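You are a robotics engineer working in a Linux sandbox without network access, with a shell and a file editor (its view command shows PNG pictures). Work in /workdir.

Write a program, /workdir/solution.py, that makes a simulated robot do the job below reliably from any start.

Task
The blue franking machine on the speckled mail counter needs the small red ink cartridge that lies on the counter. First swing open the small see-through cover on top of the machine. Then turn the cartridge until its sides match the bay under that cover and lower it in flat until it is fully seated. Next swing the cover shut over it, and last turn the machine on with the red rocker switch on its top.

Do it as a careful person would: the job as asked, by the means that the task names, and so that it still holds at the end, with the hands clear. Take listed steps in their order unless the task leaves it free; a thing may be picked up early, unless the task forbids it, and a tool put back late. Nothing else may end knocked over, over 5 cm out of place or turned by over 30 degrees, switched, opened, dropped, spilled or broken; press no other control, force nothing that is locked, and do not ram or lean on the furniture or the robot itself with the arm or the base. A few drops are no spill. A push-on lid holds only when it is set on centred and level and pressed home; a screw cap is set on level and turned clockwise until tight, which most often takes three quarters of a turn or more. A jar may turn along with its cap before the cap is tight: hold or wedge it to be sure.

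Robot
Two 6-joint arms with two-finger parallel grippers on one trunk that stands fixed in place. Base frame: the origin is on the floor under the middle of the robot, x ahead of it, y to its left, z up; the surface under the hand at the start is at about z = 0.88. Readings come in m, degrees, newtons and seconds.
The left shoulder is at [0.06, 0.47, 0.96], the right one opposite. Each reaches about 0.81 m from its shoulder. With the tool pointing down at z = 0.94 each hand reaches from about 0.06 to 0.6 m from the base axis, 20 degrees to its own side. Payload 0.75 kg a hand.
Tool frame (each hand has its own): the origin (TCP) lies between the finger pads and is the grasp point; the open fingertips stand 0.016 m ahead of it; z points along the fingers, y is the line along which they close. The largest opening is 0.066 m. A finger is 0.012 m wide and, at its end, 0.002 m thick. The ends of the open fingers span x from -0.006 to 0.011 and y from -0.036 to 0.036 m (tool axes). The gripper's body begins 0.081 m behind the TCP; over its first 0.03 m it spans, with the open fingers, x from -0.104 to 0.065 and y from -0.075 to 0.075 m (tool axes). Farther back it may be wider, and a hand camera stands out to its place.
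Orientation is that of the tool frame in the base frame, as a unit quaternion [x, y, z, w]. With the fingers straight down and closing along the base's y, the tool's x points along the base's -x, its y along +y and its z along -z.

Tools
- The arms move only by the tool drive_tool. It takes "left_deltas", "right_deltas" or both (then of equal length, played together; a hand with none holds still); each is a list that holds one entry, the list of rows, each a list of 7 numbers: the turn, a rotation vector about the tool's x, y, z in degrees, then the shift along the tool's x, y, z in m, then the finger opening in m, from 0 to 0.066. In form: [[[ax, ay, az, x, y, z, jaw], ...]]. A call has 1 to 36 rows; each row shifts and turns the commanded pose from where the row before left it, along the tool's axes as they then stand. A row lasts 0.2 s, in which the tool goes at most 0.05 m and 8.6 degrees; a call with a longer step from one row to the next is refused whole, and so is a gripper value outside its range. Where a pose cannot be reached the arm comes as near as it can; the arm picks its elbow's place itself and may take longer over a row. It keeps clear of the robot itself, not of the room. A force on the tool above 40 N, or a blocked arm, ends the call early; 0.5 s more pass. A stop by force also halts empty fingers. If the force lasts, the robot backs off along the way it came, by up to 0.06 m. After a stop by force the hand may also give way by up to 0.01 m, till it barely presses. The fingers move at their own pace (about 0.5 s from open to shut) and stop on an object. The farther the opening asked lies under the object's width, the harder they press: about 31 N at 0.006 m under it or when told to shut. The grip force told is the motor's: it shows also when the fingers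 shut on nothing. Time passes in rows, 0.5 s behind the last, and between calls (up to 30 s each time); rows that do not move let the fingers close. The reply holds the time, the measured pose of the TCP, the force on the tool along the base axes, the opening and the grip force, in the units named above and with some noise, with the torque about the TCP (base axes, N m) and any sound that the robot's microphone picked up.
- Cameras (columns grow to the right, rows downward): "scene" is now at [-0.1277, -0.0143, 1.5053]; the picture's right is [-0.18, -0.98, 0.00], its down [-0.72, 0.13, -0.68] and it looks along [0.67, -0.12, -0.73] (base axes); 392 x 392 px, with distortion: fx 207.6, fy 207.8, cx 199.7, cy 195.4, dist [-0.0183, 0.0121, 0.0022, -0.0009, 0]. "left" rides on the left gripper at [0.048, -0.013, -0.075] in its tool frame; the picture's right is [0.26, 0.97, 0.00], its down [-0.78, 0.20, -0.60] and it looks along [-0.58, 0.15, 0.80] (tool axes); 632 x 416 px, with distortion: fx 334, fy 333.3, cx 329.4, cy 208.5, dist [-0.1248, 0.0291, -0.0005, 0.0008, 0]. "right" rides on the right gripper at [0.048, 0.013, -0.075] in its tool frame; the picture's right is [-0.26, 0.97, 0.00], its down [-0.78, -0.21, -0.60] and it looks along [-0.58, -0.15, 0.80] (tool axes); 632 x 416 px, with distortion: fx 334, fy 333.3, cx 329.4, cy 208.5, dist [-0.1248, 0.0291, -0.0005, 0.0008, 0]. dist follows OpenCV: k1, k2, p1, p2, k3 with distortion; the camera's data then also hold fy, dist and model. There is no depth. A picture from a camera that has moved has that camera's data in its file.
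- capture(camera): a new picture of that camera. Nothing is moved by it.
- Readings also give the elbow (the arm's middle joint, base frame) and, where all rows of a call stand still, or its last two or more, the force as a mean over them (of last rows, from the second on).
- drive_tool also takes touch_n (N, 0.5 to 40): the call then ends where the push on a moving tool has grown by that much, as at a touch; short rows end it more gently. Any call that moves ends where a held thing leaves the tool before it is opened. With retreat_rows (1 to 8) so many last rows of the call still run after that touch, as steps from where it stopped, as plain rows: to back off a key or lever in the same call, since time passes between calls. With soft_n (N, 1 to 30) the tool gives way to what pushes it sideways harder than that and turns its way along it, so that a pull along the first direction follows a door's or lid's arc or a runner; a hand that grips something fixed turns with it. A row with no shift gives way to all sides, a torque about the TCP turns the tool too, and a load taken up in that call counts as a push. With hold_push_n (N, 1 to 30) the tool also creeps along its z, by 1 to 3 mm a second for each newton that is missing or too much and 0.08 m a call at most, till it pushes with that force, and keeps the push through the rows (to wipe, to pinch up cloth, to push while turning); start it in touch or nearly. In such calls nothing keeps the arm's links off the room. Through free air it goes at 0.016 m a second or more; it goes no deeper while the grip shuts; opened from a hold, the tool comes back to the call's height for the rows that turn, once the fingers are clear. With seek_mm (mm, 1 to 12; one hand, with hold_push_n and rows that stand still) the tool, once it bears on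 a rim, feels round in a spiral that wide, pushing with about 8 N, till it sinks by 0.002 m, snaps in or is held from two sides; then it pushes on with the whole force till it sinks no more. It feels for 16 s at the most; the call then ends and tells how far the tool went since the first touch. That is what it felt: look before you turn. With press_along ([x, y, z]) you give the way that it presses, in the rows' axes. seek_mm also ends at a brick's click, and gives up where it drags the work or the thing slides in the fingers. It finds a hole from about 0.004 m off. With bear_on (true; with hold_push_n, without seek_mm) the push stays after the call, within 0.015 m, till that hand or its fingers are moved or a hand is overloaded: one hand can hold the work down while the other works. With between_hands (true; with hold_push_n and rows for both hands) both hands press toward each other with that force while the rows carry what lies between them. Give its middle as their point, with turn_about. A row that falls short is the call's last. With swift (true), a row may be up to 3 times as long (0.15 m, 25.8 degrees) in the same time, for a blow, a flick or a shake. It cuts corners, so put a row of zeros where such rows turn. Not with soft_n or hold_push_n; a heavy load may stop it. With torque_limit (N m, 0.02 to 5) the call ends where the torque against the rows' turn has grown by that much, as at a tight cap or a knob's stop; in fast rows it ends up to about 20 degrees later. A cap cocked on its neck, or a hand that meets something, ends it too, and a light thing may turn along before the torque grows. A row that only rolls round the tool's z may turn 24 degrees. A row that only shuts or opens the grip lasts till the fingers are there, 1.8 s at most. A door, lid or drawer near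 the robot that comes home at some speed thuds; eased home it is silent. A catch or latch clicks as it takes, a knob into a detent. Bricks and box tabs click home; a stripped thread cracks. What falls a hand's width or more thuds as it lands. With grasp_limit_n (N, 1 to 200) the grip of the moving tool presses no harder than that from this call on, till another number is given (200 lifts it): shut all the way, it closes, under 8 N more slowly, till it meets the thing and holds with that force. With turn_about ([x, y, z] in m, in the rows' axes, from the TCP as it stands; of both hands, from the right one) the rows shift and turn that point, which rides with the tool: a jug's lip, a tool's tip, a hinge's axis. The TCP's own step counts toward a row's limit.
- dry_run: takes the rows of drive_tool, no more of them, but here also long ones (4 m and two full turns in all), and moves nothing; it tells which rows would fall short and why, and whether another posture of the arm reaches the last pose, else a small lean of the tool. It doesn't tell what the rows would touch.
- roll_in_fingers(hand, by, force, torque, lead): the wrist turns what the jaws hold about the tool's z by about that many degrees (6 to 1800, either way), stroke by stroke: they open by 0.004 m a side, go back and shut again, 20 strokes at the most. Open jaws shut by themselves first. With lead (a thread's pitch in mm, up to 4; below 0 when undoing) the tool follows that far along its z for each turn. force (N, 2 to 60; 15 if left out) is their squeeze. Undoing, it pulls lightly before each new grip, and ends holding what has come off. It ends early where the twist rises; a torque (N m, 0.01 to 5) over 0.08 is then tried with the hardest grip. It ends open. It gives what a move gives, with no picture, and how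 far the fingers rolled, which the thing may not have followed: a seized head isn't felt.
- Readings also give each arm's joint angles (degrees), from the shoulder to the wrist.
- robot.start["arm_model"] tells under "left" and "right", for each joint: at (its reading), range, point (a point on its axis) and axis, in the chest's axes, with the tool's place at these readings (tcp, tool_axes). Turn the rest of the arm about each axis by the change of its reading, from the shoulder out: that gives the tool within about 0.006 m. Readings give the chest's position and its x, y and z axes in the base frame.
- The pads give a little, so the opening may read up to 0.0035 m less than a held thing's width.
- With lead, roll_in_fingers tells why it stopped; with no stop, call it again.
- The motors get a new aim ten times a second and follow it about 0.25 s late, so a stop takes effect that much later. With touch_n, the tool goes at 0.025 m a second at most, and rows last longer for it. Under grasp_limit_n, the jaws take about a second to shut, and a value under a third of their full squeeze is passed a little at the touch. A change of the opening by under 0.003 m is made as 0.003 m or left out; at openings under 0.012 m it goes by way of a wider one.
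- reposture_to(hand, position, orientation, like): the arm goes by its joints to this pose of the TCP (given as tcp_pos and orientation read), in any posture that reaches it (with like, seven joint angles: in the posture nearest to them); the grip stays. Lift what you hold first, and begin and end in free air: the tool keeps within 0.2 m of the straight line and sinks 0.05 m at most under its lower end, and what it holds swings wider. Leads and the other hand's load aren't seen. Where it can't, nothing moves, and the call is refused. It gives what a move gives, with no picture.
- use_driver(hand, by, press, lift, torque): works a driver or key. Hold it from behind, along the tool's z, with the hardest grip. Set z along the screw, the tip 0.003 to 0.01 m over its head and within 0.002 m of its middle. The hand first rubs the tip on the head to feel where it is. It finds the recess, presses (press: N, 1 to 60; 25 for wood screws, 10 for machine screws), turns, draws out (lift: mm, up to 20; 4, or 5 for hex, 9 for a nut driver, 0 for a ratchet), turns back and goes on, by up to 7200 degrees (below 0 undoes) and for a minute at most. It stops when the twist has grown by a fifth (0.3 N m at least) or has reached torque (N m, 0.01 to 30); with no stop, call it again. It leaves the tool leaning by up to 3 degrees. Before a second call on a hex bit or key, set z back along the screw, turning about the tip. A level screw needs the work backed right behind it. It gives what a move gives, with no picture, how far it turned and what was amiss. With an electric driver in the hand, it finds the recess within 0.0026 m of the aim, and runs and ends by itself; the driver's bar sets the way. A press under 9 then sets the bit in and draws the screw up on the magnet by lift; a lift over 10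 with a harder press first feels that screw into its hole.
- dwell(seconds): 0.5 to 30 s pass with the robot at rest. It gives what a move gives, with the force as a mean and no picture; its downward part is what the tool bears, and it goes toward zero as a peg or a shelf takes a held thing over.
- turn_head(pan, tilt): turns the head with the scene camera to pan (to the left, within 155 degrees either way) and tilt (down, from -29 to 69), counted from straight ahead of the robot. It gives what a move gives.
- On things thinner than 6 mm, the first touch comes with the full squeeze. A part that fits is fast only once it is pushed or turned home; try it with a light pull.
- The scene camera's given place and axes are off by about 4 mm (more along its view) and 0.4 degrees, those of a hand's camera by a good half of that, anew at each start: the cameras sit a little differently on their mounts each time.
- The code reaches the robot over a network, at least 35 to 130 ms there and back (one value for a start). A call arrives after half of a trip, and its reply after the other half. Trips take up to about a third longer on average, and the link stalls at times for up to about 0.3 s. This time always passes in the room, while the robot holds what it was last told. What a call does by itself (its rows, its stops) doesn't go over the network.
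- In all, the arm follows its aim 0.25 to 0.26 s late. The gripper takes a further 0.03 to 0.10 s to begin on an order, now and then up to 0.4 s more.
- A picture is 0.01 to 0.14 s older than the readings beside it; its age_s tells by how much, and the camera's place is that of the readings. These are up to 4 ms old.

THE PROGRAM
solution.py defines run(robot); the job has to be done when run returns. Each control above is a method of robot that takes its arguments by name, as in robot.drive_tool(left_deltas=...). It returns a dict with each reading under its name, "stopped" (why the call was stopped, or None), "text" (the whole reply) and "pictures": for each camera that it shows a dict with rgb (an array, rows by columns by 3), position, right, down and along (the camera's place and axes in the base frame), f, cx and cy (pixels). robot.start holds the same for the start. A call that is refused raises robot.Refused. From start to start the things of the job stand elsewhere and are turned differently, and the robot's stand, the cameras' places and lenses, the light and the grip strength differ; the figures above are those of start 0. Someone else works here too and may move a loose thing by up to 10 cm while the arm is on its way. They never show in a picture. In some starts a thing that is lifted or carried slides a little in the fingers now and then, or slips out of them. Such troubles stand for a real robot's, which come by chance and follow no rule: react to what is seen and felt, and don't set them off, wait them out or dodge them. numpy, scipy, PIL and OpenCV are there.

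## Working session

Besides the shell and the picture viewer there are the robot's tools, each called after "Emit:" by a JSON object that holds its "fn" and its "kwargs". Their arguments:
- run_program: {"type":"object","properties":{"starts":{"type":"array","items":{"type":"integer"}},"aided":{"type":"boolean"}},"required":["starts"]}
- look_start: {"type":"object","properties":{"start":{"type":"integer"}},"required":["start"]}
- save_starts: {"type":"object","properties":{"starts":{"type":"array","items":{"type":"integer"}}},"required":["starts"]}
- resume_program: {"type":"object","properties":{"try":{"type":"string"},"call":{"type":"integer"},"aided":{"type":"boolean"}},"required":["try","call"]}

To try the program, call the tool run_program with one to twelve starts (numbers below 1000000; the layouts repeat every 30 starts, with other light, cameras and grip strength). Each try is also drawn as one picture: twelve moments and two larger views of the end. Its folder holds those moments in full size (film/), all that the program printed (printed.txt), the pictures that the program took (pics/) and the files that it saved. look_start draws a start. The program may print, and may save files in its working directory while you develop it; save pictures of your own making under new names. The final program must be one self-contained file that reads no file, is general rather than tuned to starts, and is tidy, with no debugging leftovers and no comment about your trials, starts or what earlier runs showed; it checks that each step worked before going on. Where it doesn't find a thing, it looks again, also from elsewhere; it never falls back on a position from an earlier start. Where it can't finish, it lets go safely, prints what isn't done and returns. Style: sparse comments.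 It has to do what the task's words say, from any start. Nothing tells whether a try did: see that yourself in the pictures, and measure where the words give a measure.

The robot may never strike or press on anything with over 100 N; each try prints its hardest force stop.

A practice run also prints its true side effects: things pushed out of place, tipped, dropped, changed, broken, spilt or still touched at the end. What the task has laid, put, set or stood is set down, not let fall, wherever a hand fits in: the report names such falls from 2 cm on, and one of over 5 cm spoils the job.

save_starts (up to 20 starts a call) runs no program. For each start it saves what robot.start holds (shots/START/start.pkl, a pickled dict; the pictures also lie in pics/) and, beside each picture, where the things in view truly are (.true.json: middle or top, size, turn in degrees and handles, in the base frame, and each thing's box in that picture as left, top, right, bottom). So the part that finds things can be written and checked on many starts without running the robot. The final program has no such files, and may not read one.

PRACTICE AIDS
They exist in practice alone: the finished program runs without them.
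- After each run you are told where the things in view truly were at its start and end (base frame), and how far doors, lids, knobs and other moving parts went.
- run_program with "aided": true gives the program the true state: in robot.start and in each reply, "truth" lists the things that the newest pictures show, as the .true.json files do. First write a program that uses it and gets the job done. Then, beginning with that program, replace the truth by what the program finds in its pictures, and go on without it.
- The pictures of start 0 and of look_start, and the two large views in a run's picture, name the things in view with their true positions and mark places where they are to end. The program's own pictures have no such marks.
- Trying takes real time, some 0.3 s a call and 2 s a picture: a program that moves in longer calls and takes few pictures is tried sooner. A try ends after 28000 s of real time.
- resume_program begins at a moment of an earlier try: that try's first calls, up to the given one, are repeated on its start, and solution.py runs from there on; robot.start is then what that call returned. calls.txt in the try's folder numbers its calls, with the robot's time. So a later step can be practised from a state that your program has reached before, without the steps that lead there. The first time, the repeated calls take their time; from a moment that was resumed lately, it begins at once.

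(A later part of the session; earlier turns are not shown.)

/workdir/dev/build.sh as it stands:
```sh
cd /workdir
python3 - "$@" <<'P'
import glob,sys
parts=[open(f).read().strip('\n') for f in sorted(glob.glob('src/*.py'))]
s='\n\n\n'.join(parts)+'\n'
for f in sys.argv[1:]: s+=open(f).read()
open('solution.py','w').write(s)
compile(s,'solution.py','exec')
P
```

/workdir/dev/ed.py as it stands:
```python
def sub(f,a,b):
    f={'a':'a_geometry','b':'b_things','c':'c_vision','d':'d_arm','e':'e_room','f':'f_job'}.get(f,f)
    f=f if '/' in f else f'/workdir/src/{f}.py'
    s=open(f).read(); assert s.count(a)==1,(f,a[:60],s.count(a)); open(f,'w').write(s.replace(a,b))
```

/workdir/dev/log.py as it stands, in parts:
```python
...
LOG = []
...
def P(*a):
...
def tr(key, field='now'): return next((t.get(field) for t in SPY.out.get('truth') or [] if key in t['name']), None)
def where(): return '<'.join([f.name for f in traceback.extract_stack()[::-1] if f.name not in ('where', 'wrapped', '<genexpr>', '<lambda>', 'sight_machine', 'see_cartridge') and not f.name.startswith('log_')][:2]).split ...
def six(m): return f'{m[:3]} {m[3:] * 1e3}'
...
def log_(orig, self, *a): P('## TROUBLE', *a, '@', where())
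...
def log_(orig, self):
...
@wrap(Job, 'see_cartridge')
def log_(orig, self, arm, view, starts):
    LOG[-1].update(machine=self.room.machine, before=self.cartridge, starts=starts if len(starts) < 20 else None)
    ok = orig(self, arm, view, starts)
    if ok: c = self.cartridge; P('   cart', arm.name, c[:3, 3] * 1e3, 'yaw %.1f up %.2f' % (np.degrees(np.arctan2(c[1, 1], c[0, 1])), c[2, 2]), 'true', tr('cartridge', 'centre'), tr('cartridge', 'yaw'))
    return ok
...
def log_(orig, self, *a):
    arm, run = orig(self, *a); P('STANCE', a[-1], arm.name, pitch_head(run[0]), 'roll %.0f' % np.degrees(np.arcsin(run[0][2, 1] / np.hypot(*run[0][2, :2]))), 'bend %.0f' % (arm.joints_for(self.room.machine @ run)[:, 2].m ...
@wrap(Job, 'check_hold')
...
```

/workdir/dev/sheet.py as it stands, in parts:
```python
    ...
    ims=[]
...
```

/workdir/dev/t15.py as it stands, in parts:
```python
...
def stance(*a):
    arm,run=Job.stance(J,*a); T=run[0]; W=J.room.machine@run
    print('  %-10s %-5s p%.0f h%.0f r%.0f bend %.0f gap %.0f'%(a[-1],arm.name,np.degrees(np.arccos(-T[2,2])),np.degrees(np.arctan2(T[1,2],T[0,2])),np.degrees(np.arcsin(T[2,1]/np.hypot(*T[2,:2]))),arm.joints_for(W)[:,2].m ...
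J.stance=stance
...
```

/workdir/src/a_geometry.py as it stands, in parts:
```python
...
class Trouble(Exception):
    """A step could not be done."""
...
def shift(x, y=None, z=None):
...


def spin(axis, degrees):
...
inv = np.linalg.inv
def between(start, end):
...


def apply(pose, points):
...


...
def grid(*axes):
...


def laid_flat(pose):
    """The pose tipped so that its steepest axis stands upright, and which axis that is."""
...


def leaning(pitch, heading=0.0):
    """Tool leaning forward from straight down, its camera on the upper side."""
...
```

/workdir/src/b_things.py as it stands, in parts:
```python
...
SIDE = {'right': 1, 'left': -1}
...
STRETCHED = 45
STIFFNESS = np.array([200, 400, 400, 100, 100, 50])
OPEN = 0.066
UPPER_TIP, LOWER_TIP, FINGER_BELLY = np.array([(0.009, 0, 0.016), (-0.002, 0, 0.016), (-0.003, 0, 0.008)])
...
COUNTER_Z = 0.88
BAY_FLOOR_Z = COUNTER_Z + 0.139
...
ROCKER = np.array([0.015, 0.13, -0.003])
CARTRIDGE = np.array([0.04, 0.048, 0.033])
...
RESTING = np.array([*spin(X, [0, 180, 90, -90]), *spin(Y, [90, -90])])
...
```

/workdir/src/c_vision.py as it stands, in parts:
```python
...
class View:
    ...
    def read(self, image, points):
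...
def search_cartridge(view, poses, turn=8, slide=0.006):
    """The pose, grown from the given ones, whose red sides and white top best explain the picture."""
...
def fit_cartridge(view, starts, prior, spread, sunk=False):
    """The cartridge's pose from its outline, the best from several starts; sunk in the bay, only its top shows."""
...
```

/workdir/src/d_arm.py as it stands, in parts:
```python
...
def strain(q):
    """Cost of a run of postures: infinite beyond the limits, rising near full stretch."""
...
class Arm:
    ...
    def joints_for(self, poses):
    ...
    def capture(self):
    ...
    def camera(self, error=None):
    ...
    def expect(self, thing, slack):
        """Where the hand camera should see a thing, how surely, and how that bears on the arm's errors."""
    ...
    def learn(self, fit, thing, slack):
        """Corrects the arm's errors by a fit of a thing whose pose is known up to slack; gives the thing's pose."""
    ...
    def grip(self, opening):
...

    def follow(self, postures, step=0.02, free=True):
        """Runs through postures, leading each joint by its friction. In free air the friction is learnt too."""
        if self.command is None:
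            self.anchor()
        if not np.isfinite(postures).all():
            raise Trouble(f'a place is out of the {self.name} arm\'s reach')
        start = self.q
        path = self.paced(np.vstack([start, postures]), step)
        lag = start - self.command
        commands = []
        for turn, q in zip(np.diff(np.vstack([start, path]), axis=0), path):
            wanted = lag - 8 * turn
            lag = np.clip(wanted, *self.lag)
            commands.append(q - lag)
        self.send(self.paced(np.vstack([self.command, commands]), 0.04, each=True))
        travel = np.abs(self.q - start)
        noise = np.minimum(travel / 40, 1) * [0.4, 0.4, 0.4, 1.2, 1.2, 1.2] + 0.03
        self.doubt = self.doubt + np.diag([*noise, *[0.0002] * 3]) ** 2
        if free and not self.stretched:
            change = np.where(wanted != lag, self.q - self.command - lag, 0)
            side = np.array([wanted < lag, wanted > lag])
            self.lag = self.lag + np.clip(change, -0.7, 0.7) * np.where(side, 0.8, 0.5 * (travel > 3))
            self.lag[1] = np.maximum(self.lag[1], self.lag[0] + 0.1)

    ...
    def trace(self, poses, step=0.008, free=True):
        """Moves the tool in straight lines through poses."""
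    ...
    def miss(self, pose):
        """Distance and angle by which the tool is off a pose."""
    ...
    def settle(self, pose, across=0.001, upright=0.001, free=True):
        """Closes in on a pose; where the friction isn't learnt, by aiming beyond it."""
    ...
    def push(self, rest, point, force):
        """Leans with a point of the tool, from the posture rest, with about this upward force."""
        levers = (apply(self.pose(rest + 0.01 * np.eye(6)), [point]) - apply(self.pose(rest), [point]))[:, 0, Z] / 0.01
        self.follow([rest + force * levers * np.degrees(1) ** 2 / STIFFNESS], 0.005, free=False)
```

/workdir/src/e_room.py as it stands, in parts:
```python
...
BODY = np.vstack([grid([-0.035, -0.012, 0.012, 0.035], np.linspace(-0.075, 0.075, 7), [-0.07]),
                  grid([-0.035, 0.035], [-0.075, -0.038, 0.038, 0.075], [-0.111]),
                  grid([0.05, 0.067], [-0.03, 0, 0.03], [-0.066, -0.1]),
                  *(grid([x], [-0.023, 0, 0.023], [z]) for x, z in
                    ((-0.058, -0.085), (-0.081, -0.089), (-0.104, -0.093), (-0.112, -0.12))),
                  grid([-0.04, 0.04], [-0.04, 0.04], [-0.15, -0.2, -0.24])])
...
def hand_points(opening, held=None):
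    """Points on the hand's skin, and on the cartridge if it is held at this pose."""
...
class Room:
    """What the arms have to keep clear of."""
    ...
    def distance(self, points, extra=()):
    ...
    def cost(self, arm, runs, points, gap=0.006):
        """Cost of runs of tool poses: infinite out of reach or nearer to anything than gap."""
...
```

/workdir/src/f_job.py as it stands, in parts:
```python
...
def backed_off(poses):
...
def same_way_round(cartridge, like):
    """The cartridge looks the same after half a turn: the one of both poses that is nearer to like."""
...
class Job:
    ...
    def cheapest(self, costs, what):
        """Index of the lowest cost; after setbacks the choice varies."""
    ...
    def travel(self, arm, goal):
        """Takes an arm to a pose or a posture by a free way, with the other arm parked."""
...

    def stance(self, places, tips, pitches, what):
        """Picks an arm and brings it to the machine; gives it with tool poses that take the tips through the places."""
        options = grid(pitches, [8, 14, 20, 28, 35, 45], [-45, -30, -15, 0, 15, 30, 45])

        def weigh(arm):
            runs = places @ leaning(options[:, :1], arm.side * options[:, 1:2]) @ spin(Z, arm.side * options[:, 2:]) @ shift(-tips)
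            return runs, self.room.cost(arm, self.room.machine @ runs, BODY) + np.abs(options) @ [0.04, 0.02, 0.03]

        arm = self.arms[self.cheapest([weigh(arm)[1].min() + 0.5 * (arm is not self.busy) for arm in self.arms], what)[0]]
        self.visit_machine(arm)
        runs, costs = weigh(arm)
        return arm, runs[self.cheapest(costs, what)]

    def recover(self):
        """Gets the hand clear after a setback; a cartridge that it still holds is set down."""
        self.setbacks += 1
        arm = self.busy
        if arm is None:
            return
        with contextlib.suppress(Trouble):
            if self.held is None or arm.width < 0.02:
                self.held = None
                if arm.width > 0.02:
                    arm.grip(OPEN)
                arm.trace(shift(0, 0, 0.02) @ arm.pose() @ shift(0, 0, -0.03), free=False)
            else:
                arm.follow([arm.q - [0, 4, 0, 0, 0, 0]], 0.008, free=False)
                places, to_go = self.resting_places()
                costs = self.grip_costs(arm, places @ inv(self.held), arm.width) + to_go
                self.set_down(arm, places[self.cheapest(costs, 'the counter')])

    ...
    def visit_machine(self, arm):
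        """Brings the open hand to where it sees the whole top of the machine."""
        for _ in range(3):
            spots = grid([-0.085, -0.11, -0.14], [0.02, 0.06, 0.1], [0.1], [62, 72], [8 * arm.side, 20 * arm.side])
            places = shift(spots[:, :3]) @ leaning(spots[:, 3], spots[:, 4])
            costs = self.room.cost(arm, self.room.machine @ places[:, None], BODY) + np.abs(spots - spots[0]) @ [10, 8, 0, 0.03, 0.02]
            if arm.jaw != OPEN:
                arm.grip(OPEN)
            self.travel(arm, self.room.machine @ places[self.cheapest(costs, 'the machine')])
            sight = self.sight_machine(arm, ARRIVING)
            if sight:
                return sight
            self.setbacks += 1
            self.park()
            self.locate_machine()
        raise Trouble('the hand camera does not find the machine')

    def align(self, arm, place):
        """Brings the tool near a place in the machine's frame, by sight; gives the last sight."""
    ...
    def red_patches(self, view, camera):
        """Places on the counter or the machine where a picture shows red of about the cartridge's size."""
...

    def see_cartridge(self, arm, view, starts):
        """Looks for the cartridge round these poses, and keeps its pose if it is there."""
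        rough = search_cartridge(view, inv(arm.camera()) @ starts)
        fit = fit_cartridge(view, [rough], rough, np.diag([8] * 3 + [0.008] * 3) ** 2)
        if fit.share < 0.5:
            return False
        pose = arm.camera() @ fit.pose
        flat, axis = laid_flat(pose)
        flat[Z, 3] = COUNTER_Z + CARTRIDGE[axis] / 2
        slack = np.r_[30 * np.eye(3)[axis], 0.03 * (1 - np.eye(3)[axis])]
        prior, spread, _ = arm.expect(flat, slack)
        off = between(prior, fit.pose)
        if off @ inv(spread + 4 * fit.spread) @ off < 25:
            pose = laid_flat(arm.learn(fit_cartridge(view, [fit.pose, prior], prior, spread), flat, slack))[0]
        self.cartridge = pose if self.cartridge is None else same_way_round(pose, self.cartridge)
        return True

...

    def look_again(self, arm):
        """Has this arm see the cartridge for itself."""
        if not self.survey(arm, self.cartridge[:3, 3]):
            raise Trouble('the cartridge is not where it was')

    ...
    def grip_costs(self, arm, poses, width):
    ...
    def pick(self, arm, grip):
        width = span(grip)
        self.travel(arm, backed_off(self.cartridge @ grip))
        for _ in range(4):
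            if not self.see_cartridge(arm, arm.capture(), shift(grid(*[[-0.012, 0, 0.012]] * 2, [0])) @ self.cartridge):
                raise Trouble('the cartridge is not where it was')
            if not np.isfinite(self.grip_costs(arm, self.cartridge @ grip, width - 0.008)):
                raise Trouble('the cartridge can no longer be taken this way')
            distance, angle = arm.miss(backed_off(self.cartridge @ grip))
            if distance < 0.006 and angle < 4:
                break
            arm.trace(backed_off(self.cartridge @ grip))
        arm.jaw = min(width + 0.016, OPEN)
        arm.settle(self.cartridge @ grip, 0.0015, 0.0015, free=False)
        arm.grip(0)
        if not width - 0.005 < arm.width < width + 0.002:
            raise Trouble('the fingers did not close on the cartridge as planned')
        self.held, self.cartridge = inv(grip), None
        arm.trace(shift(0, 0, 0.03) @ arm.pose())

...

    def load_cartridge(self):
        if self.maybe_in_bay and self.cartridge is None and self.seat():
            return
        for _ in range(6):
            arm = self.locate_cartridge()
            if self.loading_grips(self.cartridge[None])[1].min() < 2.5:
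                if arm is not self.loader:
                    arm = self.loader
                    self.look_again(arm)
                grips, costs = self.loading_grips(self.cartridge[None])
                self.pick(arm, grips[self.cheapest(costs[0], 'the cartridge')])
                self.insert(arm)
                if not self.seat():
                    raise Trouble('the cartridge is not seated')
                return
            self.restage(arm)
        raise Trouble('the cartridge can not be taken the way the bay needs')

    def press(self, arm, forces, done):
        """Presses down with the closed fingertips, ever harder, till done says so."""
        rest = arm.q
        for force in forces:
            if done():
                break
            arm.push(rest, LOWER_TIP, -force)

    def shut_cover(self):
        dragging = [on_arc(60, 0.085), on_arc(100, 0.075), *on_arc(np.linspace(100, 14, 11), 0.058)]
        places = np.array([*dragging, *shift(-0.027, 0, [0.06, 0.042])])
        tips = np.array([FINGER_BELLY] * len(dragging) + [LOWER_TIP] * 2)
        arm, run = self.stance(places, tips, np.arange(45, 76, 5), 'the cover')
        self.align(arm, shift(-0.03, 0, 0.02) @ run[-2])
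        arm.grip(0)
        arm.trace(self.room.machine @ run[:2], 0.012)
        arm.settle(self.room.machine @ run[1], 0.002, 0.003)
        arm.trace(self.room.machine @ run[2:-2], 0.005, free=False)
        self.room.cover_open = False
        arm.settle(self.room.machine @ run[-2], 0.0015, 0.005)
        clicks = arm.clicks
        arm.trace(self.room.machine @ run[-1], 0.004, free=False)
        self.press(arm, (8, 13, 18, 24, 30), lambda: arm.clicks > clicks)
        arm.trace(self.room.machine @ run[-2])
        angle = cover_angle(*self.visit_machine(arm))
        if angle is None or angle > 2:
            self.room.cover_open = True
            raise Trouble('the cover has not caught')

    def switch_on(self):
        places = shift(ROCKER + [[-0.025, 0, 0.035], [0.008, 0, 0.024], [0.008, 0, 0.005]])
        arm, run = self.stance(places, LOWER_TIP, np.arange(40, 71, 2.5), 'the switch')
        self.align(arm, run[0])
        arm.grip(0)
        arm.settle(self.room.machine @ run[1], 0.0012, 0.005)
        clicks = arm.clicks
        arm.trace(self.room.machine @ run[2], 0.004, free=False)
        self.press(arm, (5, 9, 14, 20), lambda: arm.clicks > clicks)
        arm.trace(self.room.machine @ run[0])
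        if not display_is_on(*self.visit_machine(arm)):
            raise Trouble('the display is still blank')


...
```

View /workdir/dev/m.png

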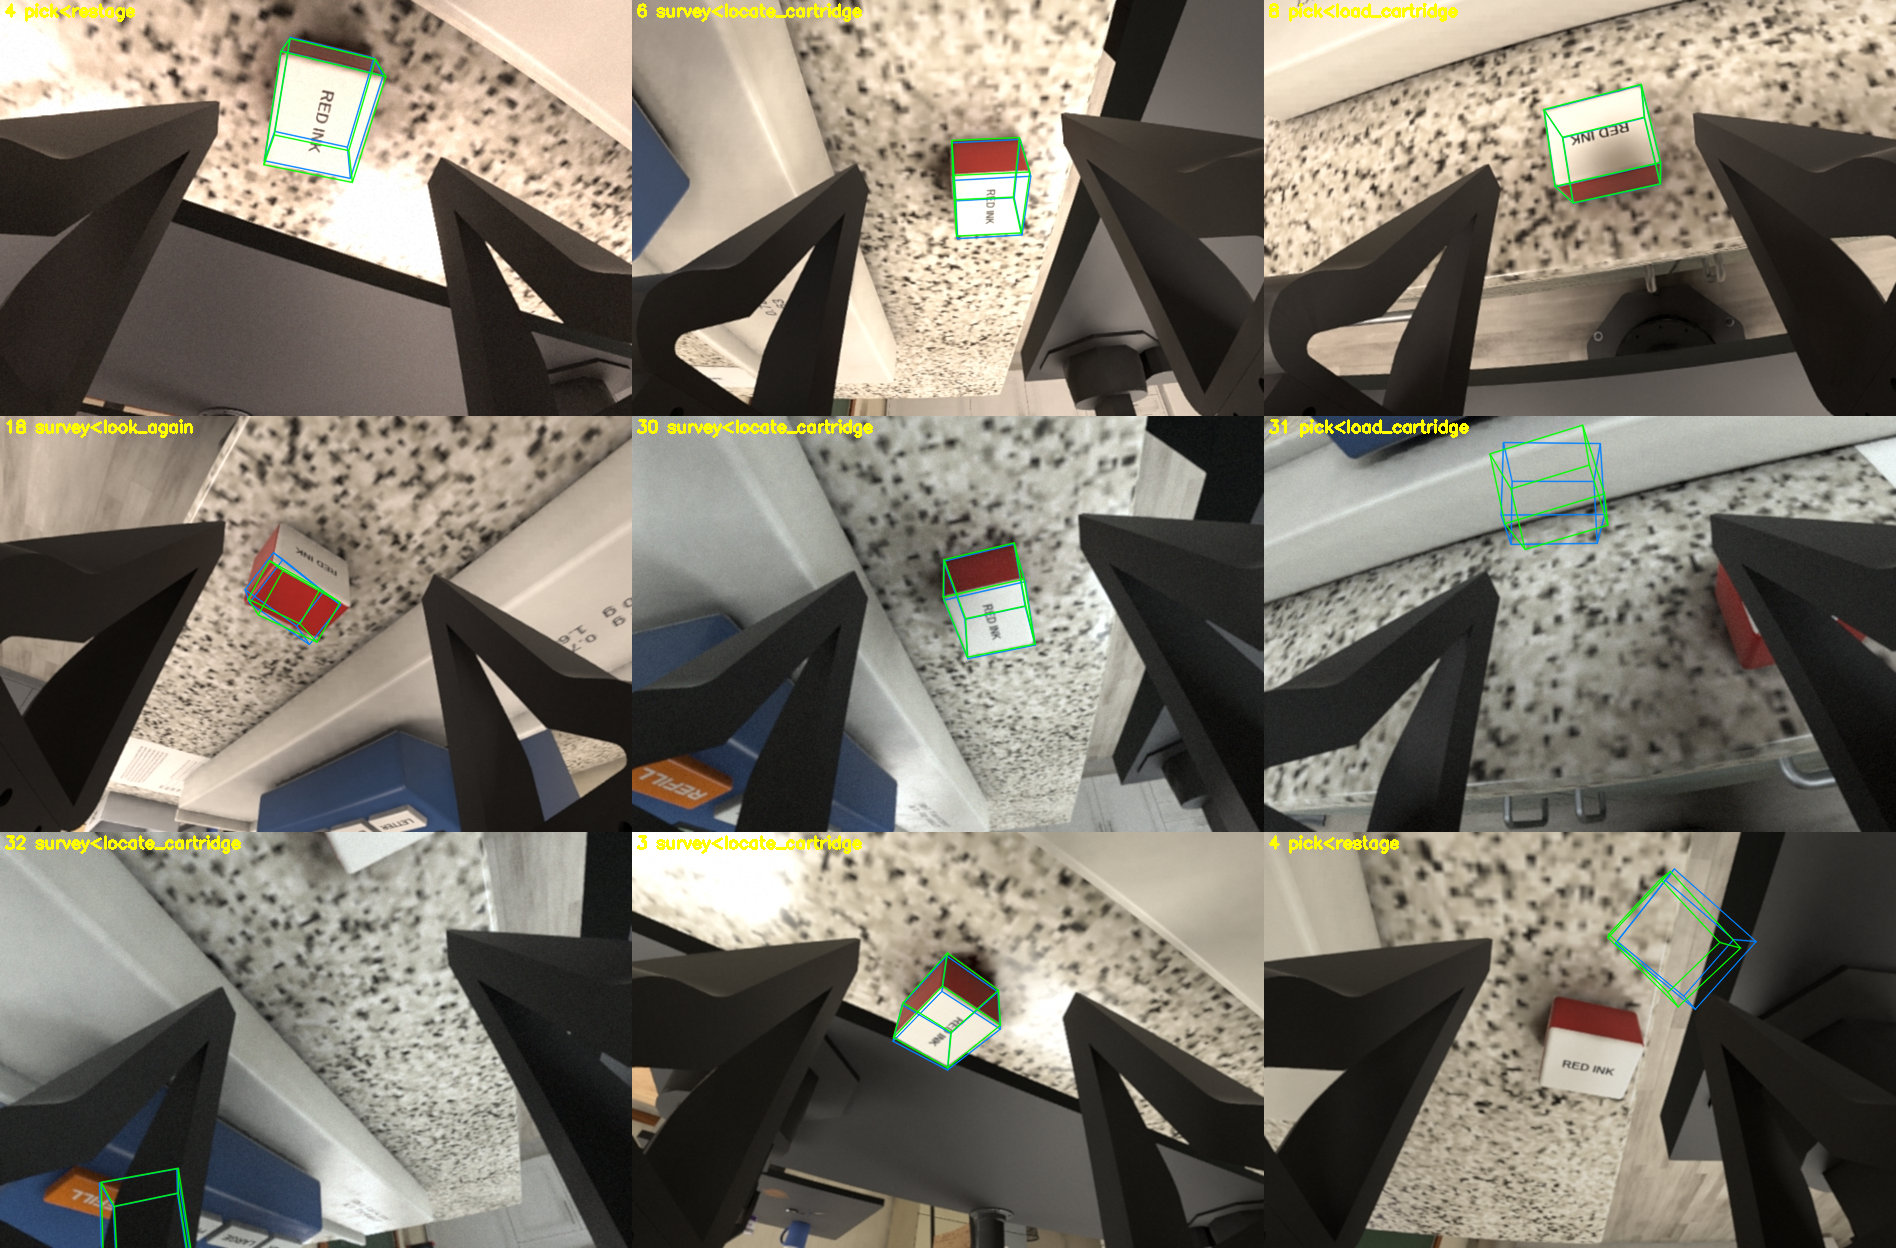

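```bash
cd /workdir/dev; cat > t18.py <<'P'
from show import *
np.set_printoptions(precision=1,suppress=True,linewidth=200)
class A(Arm):
    def __init__(s,name): s.name=name; s.side=SIDE[name]; s.error=np.zeros(9)
for x,y,name in [(.656,-.23,'right'),(.656,-.28,'right'),(.606,-.03,'left'),(.606,-.03,'right'),(.606,-.23,'right')]:
    room=Room(shift(x,y,BAY_FLOOR_Z)); arm=A(name); print(x,y,name)
    for dy in (0,0.034,-0.034):
      for pmax in (55,60,65):
        o=grid(np.arange(40,pmax+1,2.5),arm.side*np.arange(0,50,3),np.arange(-45,46,15))
        places=shift(ROCKER+[[0.008,0,0.024],[0.008,0,0.005]])
        runs=room.machine@places@leaning(o[:,:1],o[:,1:2])@spin(Z,o[:,2:])@shift(-LOWER_TIP-[0,dy,0])
        q=arm.joints_for(runs); ok=np.isfinite(strain(q)); pts=np.vstack([BODY,hand_points(0.066)[:32][hand_points(0.066)[:32,1]*dy<0]]); d=room.distance(apply(runs,pts)).min(1); gap=d.min(1)
        for g in (0.012,):
            b=np.where(ok&(gap>g),q[...,2].min(1)-11.3,0); k=np.argmax(b)
            if b[k]>0: print('  ',dy,o[k],'bend %.0f gap %.0f'%(b[k],gap[k]*1e3),np.round(q[k,1,3:]))
P
python3 t18.py; grep -n "STANCE the switch" -A22 ../runs/009_start21/trace.txt | cut -c1-170
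```

```text
0.656 -0.23 right
   0 [ 50.  24. -30.] bend 15 gap 13 [ -9.  49. 162.]
   0 [ 50.  24. -30.] bend 15 gap 13 [ -9.  49. 162.]
   0 [ 50.  24. -30.] bend 15 gap 13 [ -9.  49. 162.]
   0.034 [55. 30. 15.] bend 25 gap 12 [  -6.   39. -158.]
   0.034 [55. 30. 15.] bend 25 gap 12 [  -6.   39. -158.]
   0.034 [55. 30. 15.] bend 25 gap 12 [  -6.   39. -158.]
   -0.034 [ 57.5  12.  -45. ] bend 20 gap 12 [-27.  44. 168.]
   -0.034 [ 57.5  12.  -45. ] bend 20 gap 12 [-27.  44. 168.]
0.656 -0.28 right
   0 [ 50.  24. -30.] bend 36 gap 13 [ -5.  41. 157.]
   0 [ 50.  24. -30.] bend 36 gap 13 [ -5.  41. 157.]
   0 [ 50.  24. -30.] bend 36 gap 13 [ -5.  41. 157.]
   0.034 [55. 30. 15.] bend 41 gap 12 [   0.   33. -165.]
   0.034 [55. 30. 15.] bend 41 gap 12 [   0.   33. -165.]
   0.034 [55. 30. 15.] bend 41 gap 12 [   0.   33. -165.]
   -0.034 [ 55.  15. -45.] bend 34 gap 12 [-18.  39. 157.]
   -0.034 [ 57.5   3.  -30. ] bend 39 gap 13 [ -39.   41. -162.]
   -0.034 [ 57.5   3.  -30. ] bend 39 gap 13 [ -39.   41. -162.]
0.606 -0.03 left
   0 [ 55. -33. -45.] bend 53 gap 25 [   0.   27. -135.]
   0 [ 60. -33. -45.] bend 59 gap 19 [   0.   18. -135.]
   0 [ 65. -42.  45.] bend 63 gap 17 [49. 15. 82.]
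   0.034 [ 55. -24. -45.] bend 61 gap 16 [ -20.   23. -111.]
   0.034 [ 60. -24. -45.] bend 66 gap 14 [-33.  16. -98.]
   0.034 [ 65. -21. -15.] bend 67 gap 17 [ -57.   14. -103.]
   -0.034 [ 55. -48. -15.] bend 50 gap 13 [ 25.  33. 164.]
   -0.034 [ 60. -45. -15.] bend 57 gap 14 [ 29.  23. 161.]
   -0.034 [ 65. -45. -15.] bend 63 gap 15 [ 47.  16. 144.]
0.606 -0.03 right
0.606 -0.23 right
   0 [ 50.  21. -45.] bend 43 gap 14 [-19.  40. 160.]
   0 [ 50.  21. -45.] bend 43 gap 14 [-19.  40. 160.]
   0 [ 50.  21. -45.] bend 43 gap 14 [-19.  40. 160.]
   0.034 [55. 30. 15.] bend 48 gap 12 [ -12.   31. -150.]
   0.034 [55. 30. 15.] bend 48 gap 12 [ -12.   31. -150.]
   0.034 [55. 30. 15.] bend 48 gap 12 [ -12.   31. -150.]
   -0.034 [ 55.   9. -30.] bend 44 gap 15 [ -36.   42. -164.]
   -0.034 [ 57.5   3.  -30. ] bend 44 gap 13 [ -46.   45. -152.]
   -0.034 [ 57.5   3.  -30. ] bend 44 gap 13 [ -46.   45. -152.]
72: 97  173 STANCE the switch right pitch 50 head 8 cam top
73- 99  176 M[21] 86 sur 0.2 [-0.1 -0.2  0. ] [1.3 0.  1.4] cov -0.0 sw -12.0 align<switch_on
74-101  176 M[22] 83 sur 0.0 [-0.  0. -0.] [-0.1 -0.2  0.2] cov -0.0 sw -12.0 align<switch_on
75-103  178 M[23] 85 sur 0.1 [-0.  0. -0.] [-0.1 -0.   0.2] cov -0.0 sw -12.0 align<switch_on
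76-107  182 M[24] 73 sur 0.1 [0.  0.1 0.1] [0.3 0.3 0.3] cov -0.0 sw None switch_on
77-108  184    trace miss [ 1.1 -0.9  3.9] [ 0.1  0.3 -0.1] switch_on
78-109  185 push -5 moved [-0.1 -0.3  0. ] lag [-0.06, -0.27, -0.25, -0.05, -0.48, -0.45] F [-17.6, -11.3, 0.2]
79-110  187 .. heard: click
80-110  187 push -9 moved [ 0.1 -1.3 -3.1] lag [-0.31, -0.69, 0.1, -0.6, -1.17, -0.15] F [24.1, 14.8, 19.0]
81-114  194 M[25] 262 sur 0.1 [ 0.1  0.1 -0.1] [-1.  -0.4 -1.2] cov -0.0 sw 12.0 visit_machine<switch_on
82-114  194    display_is_on True
```

```bash
cd /workdir/dev; python3 - <<'P'
from ed import sub
s=open('/workdir/src/f_job.py').read()
a=s.index('    def see_cartridge'); b=s.index('    def look_again')
sub('f',s[a:b],'''    def see_cartridge(self, arm, view, starts, least=0.45):
        """Looks for the cartridge round these poses, and keeps its pose if the fit has the least merit."""
        def sighting(rough):
            fit = fit_cartridge(view, [rough], rough, np.diag([8] * 3 + [0.008] * 3) ** 2)
            flat, axis = laid_flat(arm.camera() @ fit.pose)
            flat[Z, 3] = COUNTER_Z + CARTRIDGE[axis] / 2
            slack = np.r_[30 * np.eye(3)[axis], 0.03 * (1 - np.eye(3)[axis])]
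            prior, spread, _ = arm.expect(flat, slack)
            off = between(prior, fit.pose)
            oddness = min(off @ inv(spread + 4 * fit.spread) @ off / 25, 1)
            return fit.share - 0.25 * oddness, oddness < 1, fit, flat, slack

        rough = search_cartridge(view, inv(arm.camera()) @ starts)
        # its sides are so alike that a quarter turn can pass for a change of distance
        turned = search_cartridge(view, shift(np.outer([-0.15, 0, 0.15], rough[:3, 3])) @ rough @ spin(Z, 90))
        merit, on_counter, fit, flat, slack = max(sighting(rough), sighting(turned), key=lambda seen: seen[0])
        if merit < least:
            return False
        pose = arm.camera() @ fit.pose
        if on_counter:
            prior, spread, _ = arm.expect(flat, slack)
            pose = laid_flat(arm.learn(fit_cartridge(view, [fit.pose, prior], prior, spread), flat, slack))[0]
        self.cartridge = pose if self.cartridge is None else same_way_round(pose, self.cartridge)
        return True

    def survey(self, arm, place):
        """Looks aslant with the hand at a place; True if the cartridge is there or near it."""
        options = grid([-25, -10, 0, 65], np.arange(0, 360, 15), [1, 1.4])
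        turns = grid(np.arange(0, 180, 15), *[[-0.012, 0, 0.012]] * 2)
        starts = ((shift(turns[:, 1], turns[:, 2], 0) @ spin(Z, turns[:, 0]))[:, None] @ RESTING).reshape(-1, 4, 4)
        for least in (0.65, 0.45):
            poses = shift(place) @ leaning(options[:, 0], options[:, 1]) @ shift(options[:, 2:] * [0.05, 0, -0.09])
            swing = np.nan_to_num(np.abs(arm.joints_for(poses) - arm.q).max(1))
            costs = self.room.cost(arm, poses[:, None], hand_points(OPEN), 0.035)
            costs += swing / 150 + (swing < 8) + options[:, 2] + np.abs(options[:, 0] + 10) / 60
            if not np.isfinite(costs).any():
                break
            arm.open()
            self.travel(arm, poses[self.cheapest(costs, 'the cartridge')])
            view = arm.capture()
            patches = sorted(self.red_patches(view, arm.camera())[:3], key=lambda patch: np.linalg.norm(patch - place))
            if any(self.see_cartridge(arm, view, shift(patch) @ starts, least) for patch in patches):
                return True
            if not patches or np.linalg.norm(patches[0] - place) > 0.15:
                break
            place = patches[0]
        return False

''')
sub('f','''            if arm.jaw != OPEN:
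                arm.grip(OPEN)
            self.travel(arm, self.room.machine @ places''','''            arm.open()
            self.travel(arm, self.room.machine @ places''')
sub('d','''    def follow(self''','''    def open(self):
        if self.jaw != OPEN:
            self.grip(OPEN)

    def follow(self''')
sub('f','''            if not np.isfinite(self.grip_costs(arm, self.cartridge @ grip, width - 0.008)):
                raise Trouble('the cartridge can no longer be taken this way')
            distance, angle = arm.miss(backed_off(self.cartridge @ grip))
''','''            distance, angle = arm.miss(backed_off(self.cartridge @ grip))
            if angle > 35 or not np.isfinite(self.grip_costs(arm, self.cartridge @ grip, width - 0.008)):
                raise Trouble('the cartridge can no longer be taken this way')
''')
sub('f','''                if arm.width > 0.02:
                    arm.grip(OPEN)
''','''                if arm.width > max(arm.jaw + 0.005, 0.02):
                    arm.grip(min(arm.width + 0.012, OPEN))
''')
sub('f','''    def load_cartridge(self):
''','''    def load_cartridge(self):
        if self.held is not None:
            raise Trouble('the cartridge can not be set down')
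''')
sub('f','''    def stance(self, places, tips, pitches, what):''','''    def stance(self, places, tips, pitches, what, points=BODY):''')
sub('f','''[8, 14, 20, 28, 35, 45]''','''[8, 14, 20, 25, 30, 37, 45]''')
sub('f','''self.room.cost(arm, self.room.machine @ runs, BODY) + np.abs(options)''','''self.room.cost(arm, self.room.machine @ runs, points) + np.abs(options)''')
sub('f','''    def press(self, arm, forces, done):
        """Presses down with the closed fingertips, ever harder, till done says so."""
        rest = arm.q
        for force in forces:
            if done():
                break
            arm.push(rest, LOWER_TIP, -force)

''','')
sub('d','''        self.follow([rest + force * levers * np.degrees(1) ** 2 / STIFFNESS], 0.005, free=False)
''','''        self.follow([rest + force * levers * np.degrees(1) ** 2 / STIFFNESS], 0.005, free=False)

    def press(self, pose, point, forces):
        """Goes down to a pose and presses with a point of the tool, ever harder, till something clicks."""
        clicks = self.clicks
        self.trace(pose, 0.004, free=False)
        rest = self.q
        for force in forces:
            if self.clicks == clicks:
                self.push(rest, point, -force)
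''')
sub('f','''        clicks = arm.clicks
        arm.trace(self.room.machine @ run[-1], 0.004, free=False)
        self.press(arm, (8, 13, 18, 24, 30), lambda: arm.clicks > clicks)
''','''        arm.press(self.room.machine @ run[-1], LOWER_TIP, (8, 13, 18, 24, 30))
''')
s=open('/workdir/src/f_job.py').read()
a=s.index('    def switch_on'); b=s.index("        arm.trace(self.room.machine @ run[0])\n        if not display")
sub('f',s[a:b],'''    def switch_on(self):
        """Presses the rocker's far half with the open hand's right finger, which keeps the hand off the cover."""
        tip, skin = LOWER_TIP + [0, OPEN / 2 + 0.001, 0], hand_points(OPEN)
        places = shift(ROCKER + [[-0.025, 0, 0.035], [0.008, 0, 0.024], [0.008, 0, 0.005]])
        all_but_that_finger = skin[(skin[:, Y] < 0) | (skin[:, Z] < -0.05)]
        arm, run = self.stance(places, tip, np.arange(40, 61, 2.5), 'the switch', all_but_that_finger)
        self.align(arm, run[0])
        arm.settle(self.room.machine @ run[1], 0.0012, 0.005)
        arm.press(self.room.machine @ run[2], tip, (5, 9, 14, 20))
''')
sub('/workdir/dev/log.py','''def log_(orig, self, arm, view, starts):
    LOG''','''def log_(orig, self, arm, view, starts, *a):
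    LOG''')
sub('/workdir/dev/log.py','ok = orig(self, arm, view, starts)','ok = orig(self, arm, view, starts, *a)')
sub('/workdir/dev/log.py',"P('STANCE', a[-1]","P('STANCE', a[3]")
sub('/workdir/dev/log.py',"'see_cartridge') and","'see_cartridge', 'sighting') and")
sub('/workdir/dev/t15.py',"%(a[-1],","%(a[3],")
P
python3 t15.py
```

```text
0.606 -0.23 right bay p 50.0 bend [61. 66.] gap 63
  the cover  right p70 h8 r0 bend 75 gap 24|  the bay    right p60 h8 r0 bend 83 gap 68|  the cover  right p55 h8 r0 bend 47 gap 62|  the switch right p48 h25 r0 bend 36 gap 24|
0.556 -0.18 right bay p 50.0 bend [64. 69.] gap 63
  the cover  right p70 h8 r0 bend 79 gap 24|  the bay    right p60 h8 r0 bend 85 gap 68|  the cover  right p50 h8 r0 bend 46 gap 63|  the switch right p48 h25 r0 bend 37 gap 24|
0.556 -0.08 right bay p 57.5 bend [47. 52.] gap 47
  the cover  right p70 h8 r0 bend 58 gap 24|  the bay    right p60 h8 r0 bend 65 gap 68|  the cover  right p65 h14 r0 bend 45 gap 38|  the switch left  p50 h-8 r0 bend 46 gap 34|
0.556 0.02 left bay p 67.5 bend [35. 41.] gap 21
  the cover  left  p70 h-14 r0 bend 45 gap 20|  the bay    left  p60 h-8 r0 bend 47 gap 68|  the cover  left  p70 h-20 r0 bend 36 gap 22|  the switch left  p40 h-8 r0 bend 57 gap 48|
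0.556 -0.28 right bay p 50.0 bend [80. 85.] gap 63
  the cover  right p70 h8 r0 bend 92 gap 24|  the bay    right p60 h8 r0 bend 99 gap 68|  the cover  right p45 h8 r0 bend 56 gap 63|  the switch right p40 h8 r0 bend 44 gap 46|
0.606 -0.03 right bay p 67.5 bend [19. 28.] gap 21
  the cover  right p70 h14 r0 bend 31 gap 20|  the bay    right p60 h20 r0 bend 47 gap 61|  the cover  right p70 h25 r0 bend 20 gap 22|  the switch left  p50 h-8 r0 bend 44 gap 34|
0.606 -0.28 right bay p 50.0 bend [68. 73.] gap 63
  the cover  right p70 h8 r0 bend 81 gap 24|  the bay    right p60 h8 r0 bend 89 gap 68|  the cover  right p55 h8 r0 bend 55 gap 62|  the switch right p48 h20 r0 bend 47 gap 26|
0.556 -0.23 right bay p 50.0 bend [73. 78.] gap 63
  the cover  right p70 h8 r0 bend 86 gap 24|  the bay    right p60 h8 r0 bend 93 gap 68|  the cover  right p45 h8 r0 bend 49 gap 63|  the switch right p48 h14 r0 bend 45 gap 27|
0.656 -0.28 right bay p 50.0 bend [54. 60.] gap 63
  the cover  right p70 h8 r0 bend 68 gap 24|  the bay    right p60 h8 r0 bend 78 gap 68|  the cover  right p60 h8 r0 bend 44 gap 54|  the switch right p50 h20 r0 bend 31 gap 20|
0.656 -0.23 right bay p 50.0 bend [45. 51.] gap 63
  the cover  right p70 h8 r0 bend 62 gap 24|  the bay    right p60 h8 r0 bend 72 gap 68|  the cover  right p65 h8 r0 bend 43 gap 42|  the switch right p52 h30 r-15 bend 16 gap 18|
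```

```bash
cd /workdir/dev; python3 - <<'P'
from ed import sub
sub('d','''    cost = np.maximum(STRETCHED - bend, 0) / 12 + np.maximum(25 - q[..., 4], 0) / 10 + np.maximum(14 - room, 0) / 8
''','''    cost = (np.interp(bend, [12, 28, STRETCHED], [6, 1.4, 0]) + np.interp(q[..., 4], [14, 25], [1.1, 0])
            + np.interp(room, [6, 14], [1, 0]))
''')
P
python3 t15.py | grep -A1 -E "^0.656|-0.03|0.02 "; cd ..; sh dev/build.sh dev/log.py
```

```text
0.556 0.02 left bay p 67.5 bend [35. 41.] gap 21
  the cover  left  p70 h-14 r0 bend 45 gap 20|  the bay    left  p60 h-8 r0 bend 47 gap 68|  the cover  left  p70 h-20 r0 bend 36 gap 22|  the switch left  p40 h-8 r0 bend 57 gap 48|
--
0.606 -0.03 right bay p 72.5 bend [28. 35.] gap 9
  the cover  right p70 h14 r0 bend 31 gap 20|  the bay    right p60 h20 r0 bend 47 gap 61|  the cover  right p75 h25 r-30 bend 31 gap 25|  the switch left  p50 h-8 r0 bend 44 gap 34|
--
0.656 -0.28 right bay p 50.0 bend [54. 60.] gap 63
  the cover  right p70 h8 r0 bend 68 gap 24|  the bay    right p60 h8 r0 bend 78 gap 68|  the cover  right p60 h8 r0 bend 44 gap 54|  the switch right p50 h20 r0 bend 31 gap 20|
0.656 -0.23 right bay p 50.0 bend [45. 51.] gap 63
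  the cover  right p70 h8 r0 bend 62 gap 24|  the bay    right p60 h8 r0 bend 72 gap 68|  the cover  right p65 h8 r0 bend 43 gap 42|  the switch right p57 h37 r-30 bend 29 gap 11|
```

```bash
cd /workdir/dev; python3 - <<'P'
from ed import sub
sub('e','np.maximum(0.022 - nearest, 0) / 0.006)','np.interp(nearest, [0.004, 0.012, 0.022], [4.5, 1.6, 0]))')
P
python3 t15.py | grep -A1 -E "^0.656 -0.23|-0.03"; cd ..; sh dev/build.sh dev/log.py
```

```text
0.606 -0.03 right bay p 70.0 bend [24. 32.] gap 15
  the cover  right p70 h14 r0 bend 31 gap 20|  the bay    right p60 h20 r0 bend 47 gap 61|  the cover  right p75 h25 r-30 bend 31 gap 25|  the switch left  p50 h-8 r0 bend 44 gap 34|
--
0.656 -0.23 right bay p 50.0 bend [45. 51.] gap 63
  the cover  right p70 h8 r0 bend 62 gap 24|  the bay    right p60 h8 r0 bend 72 gap 68|  the cover  right p65 h8 r0 bend 43 gap 42|  the switch right p55 h30 r-15 bend 25 gap 12|
```

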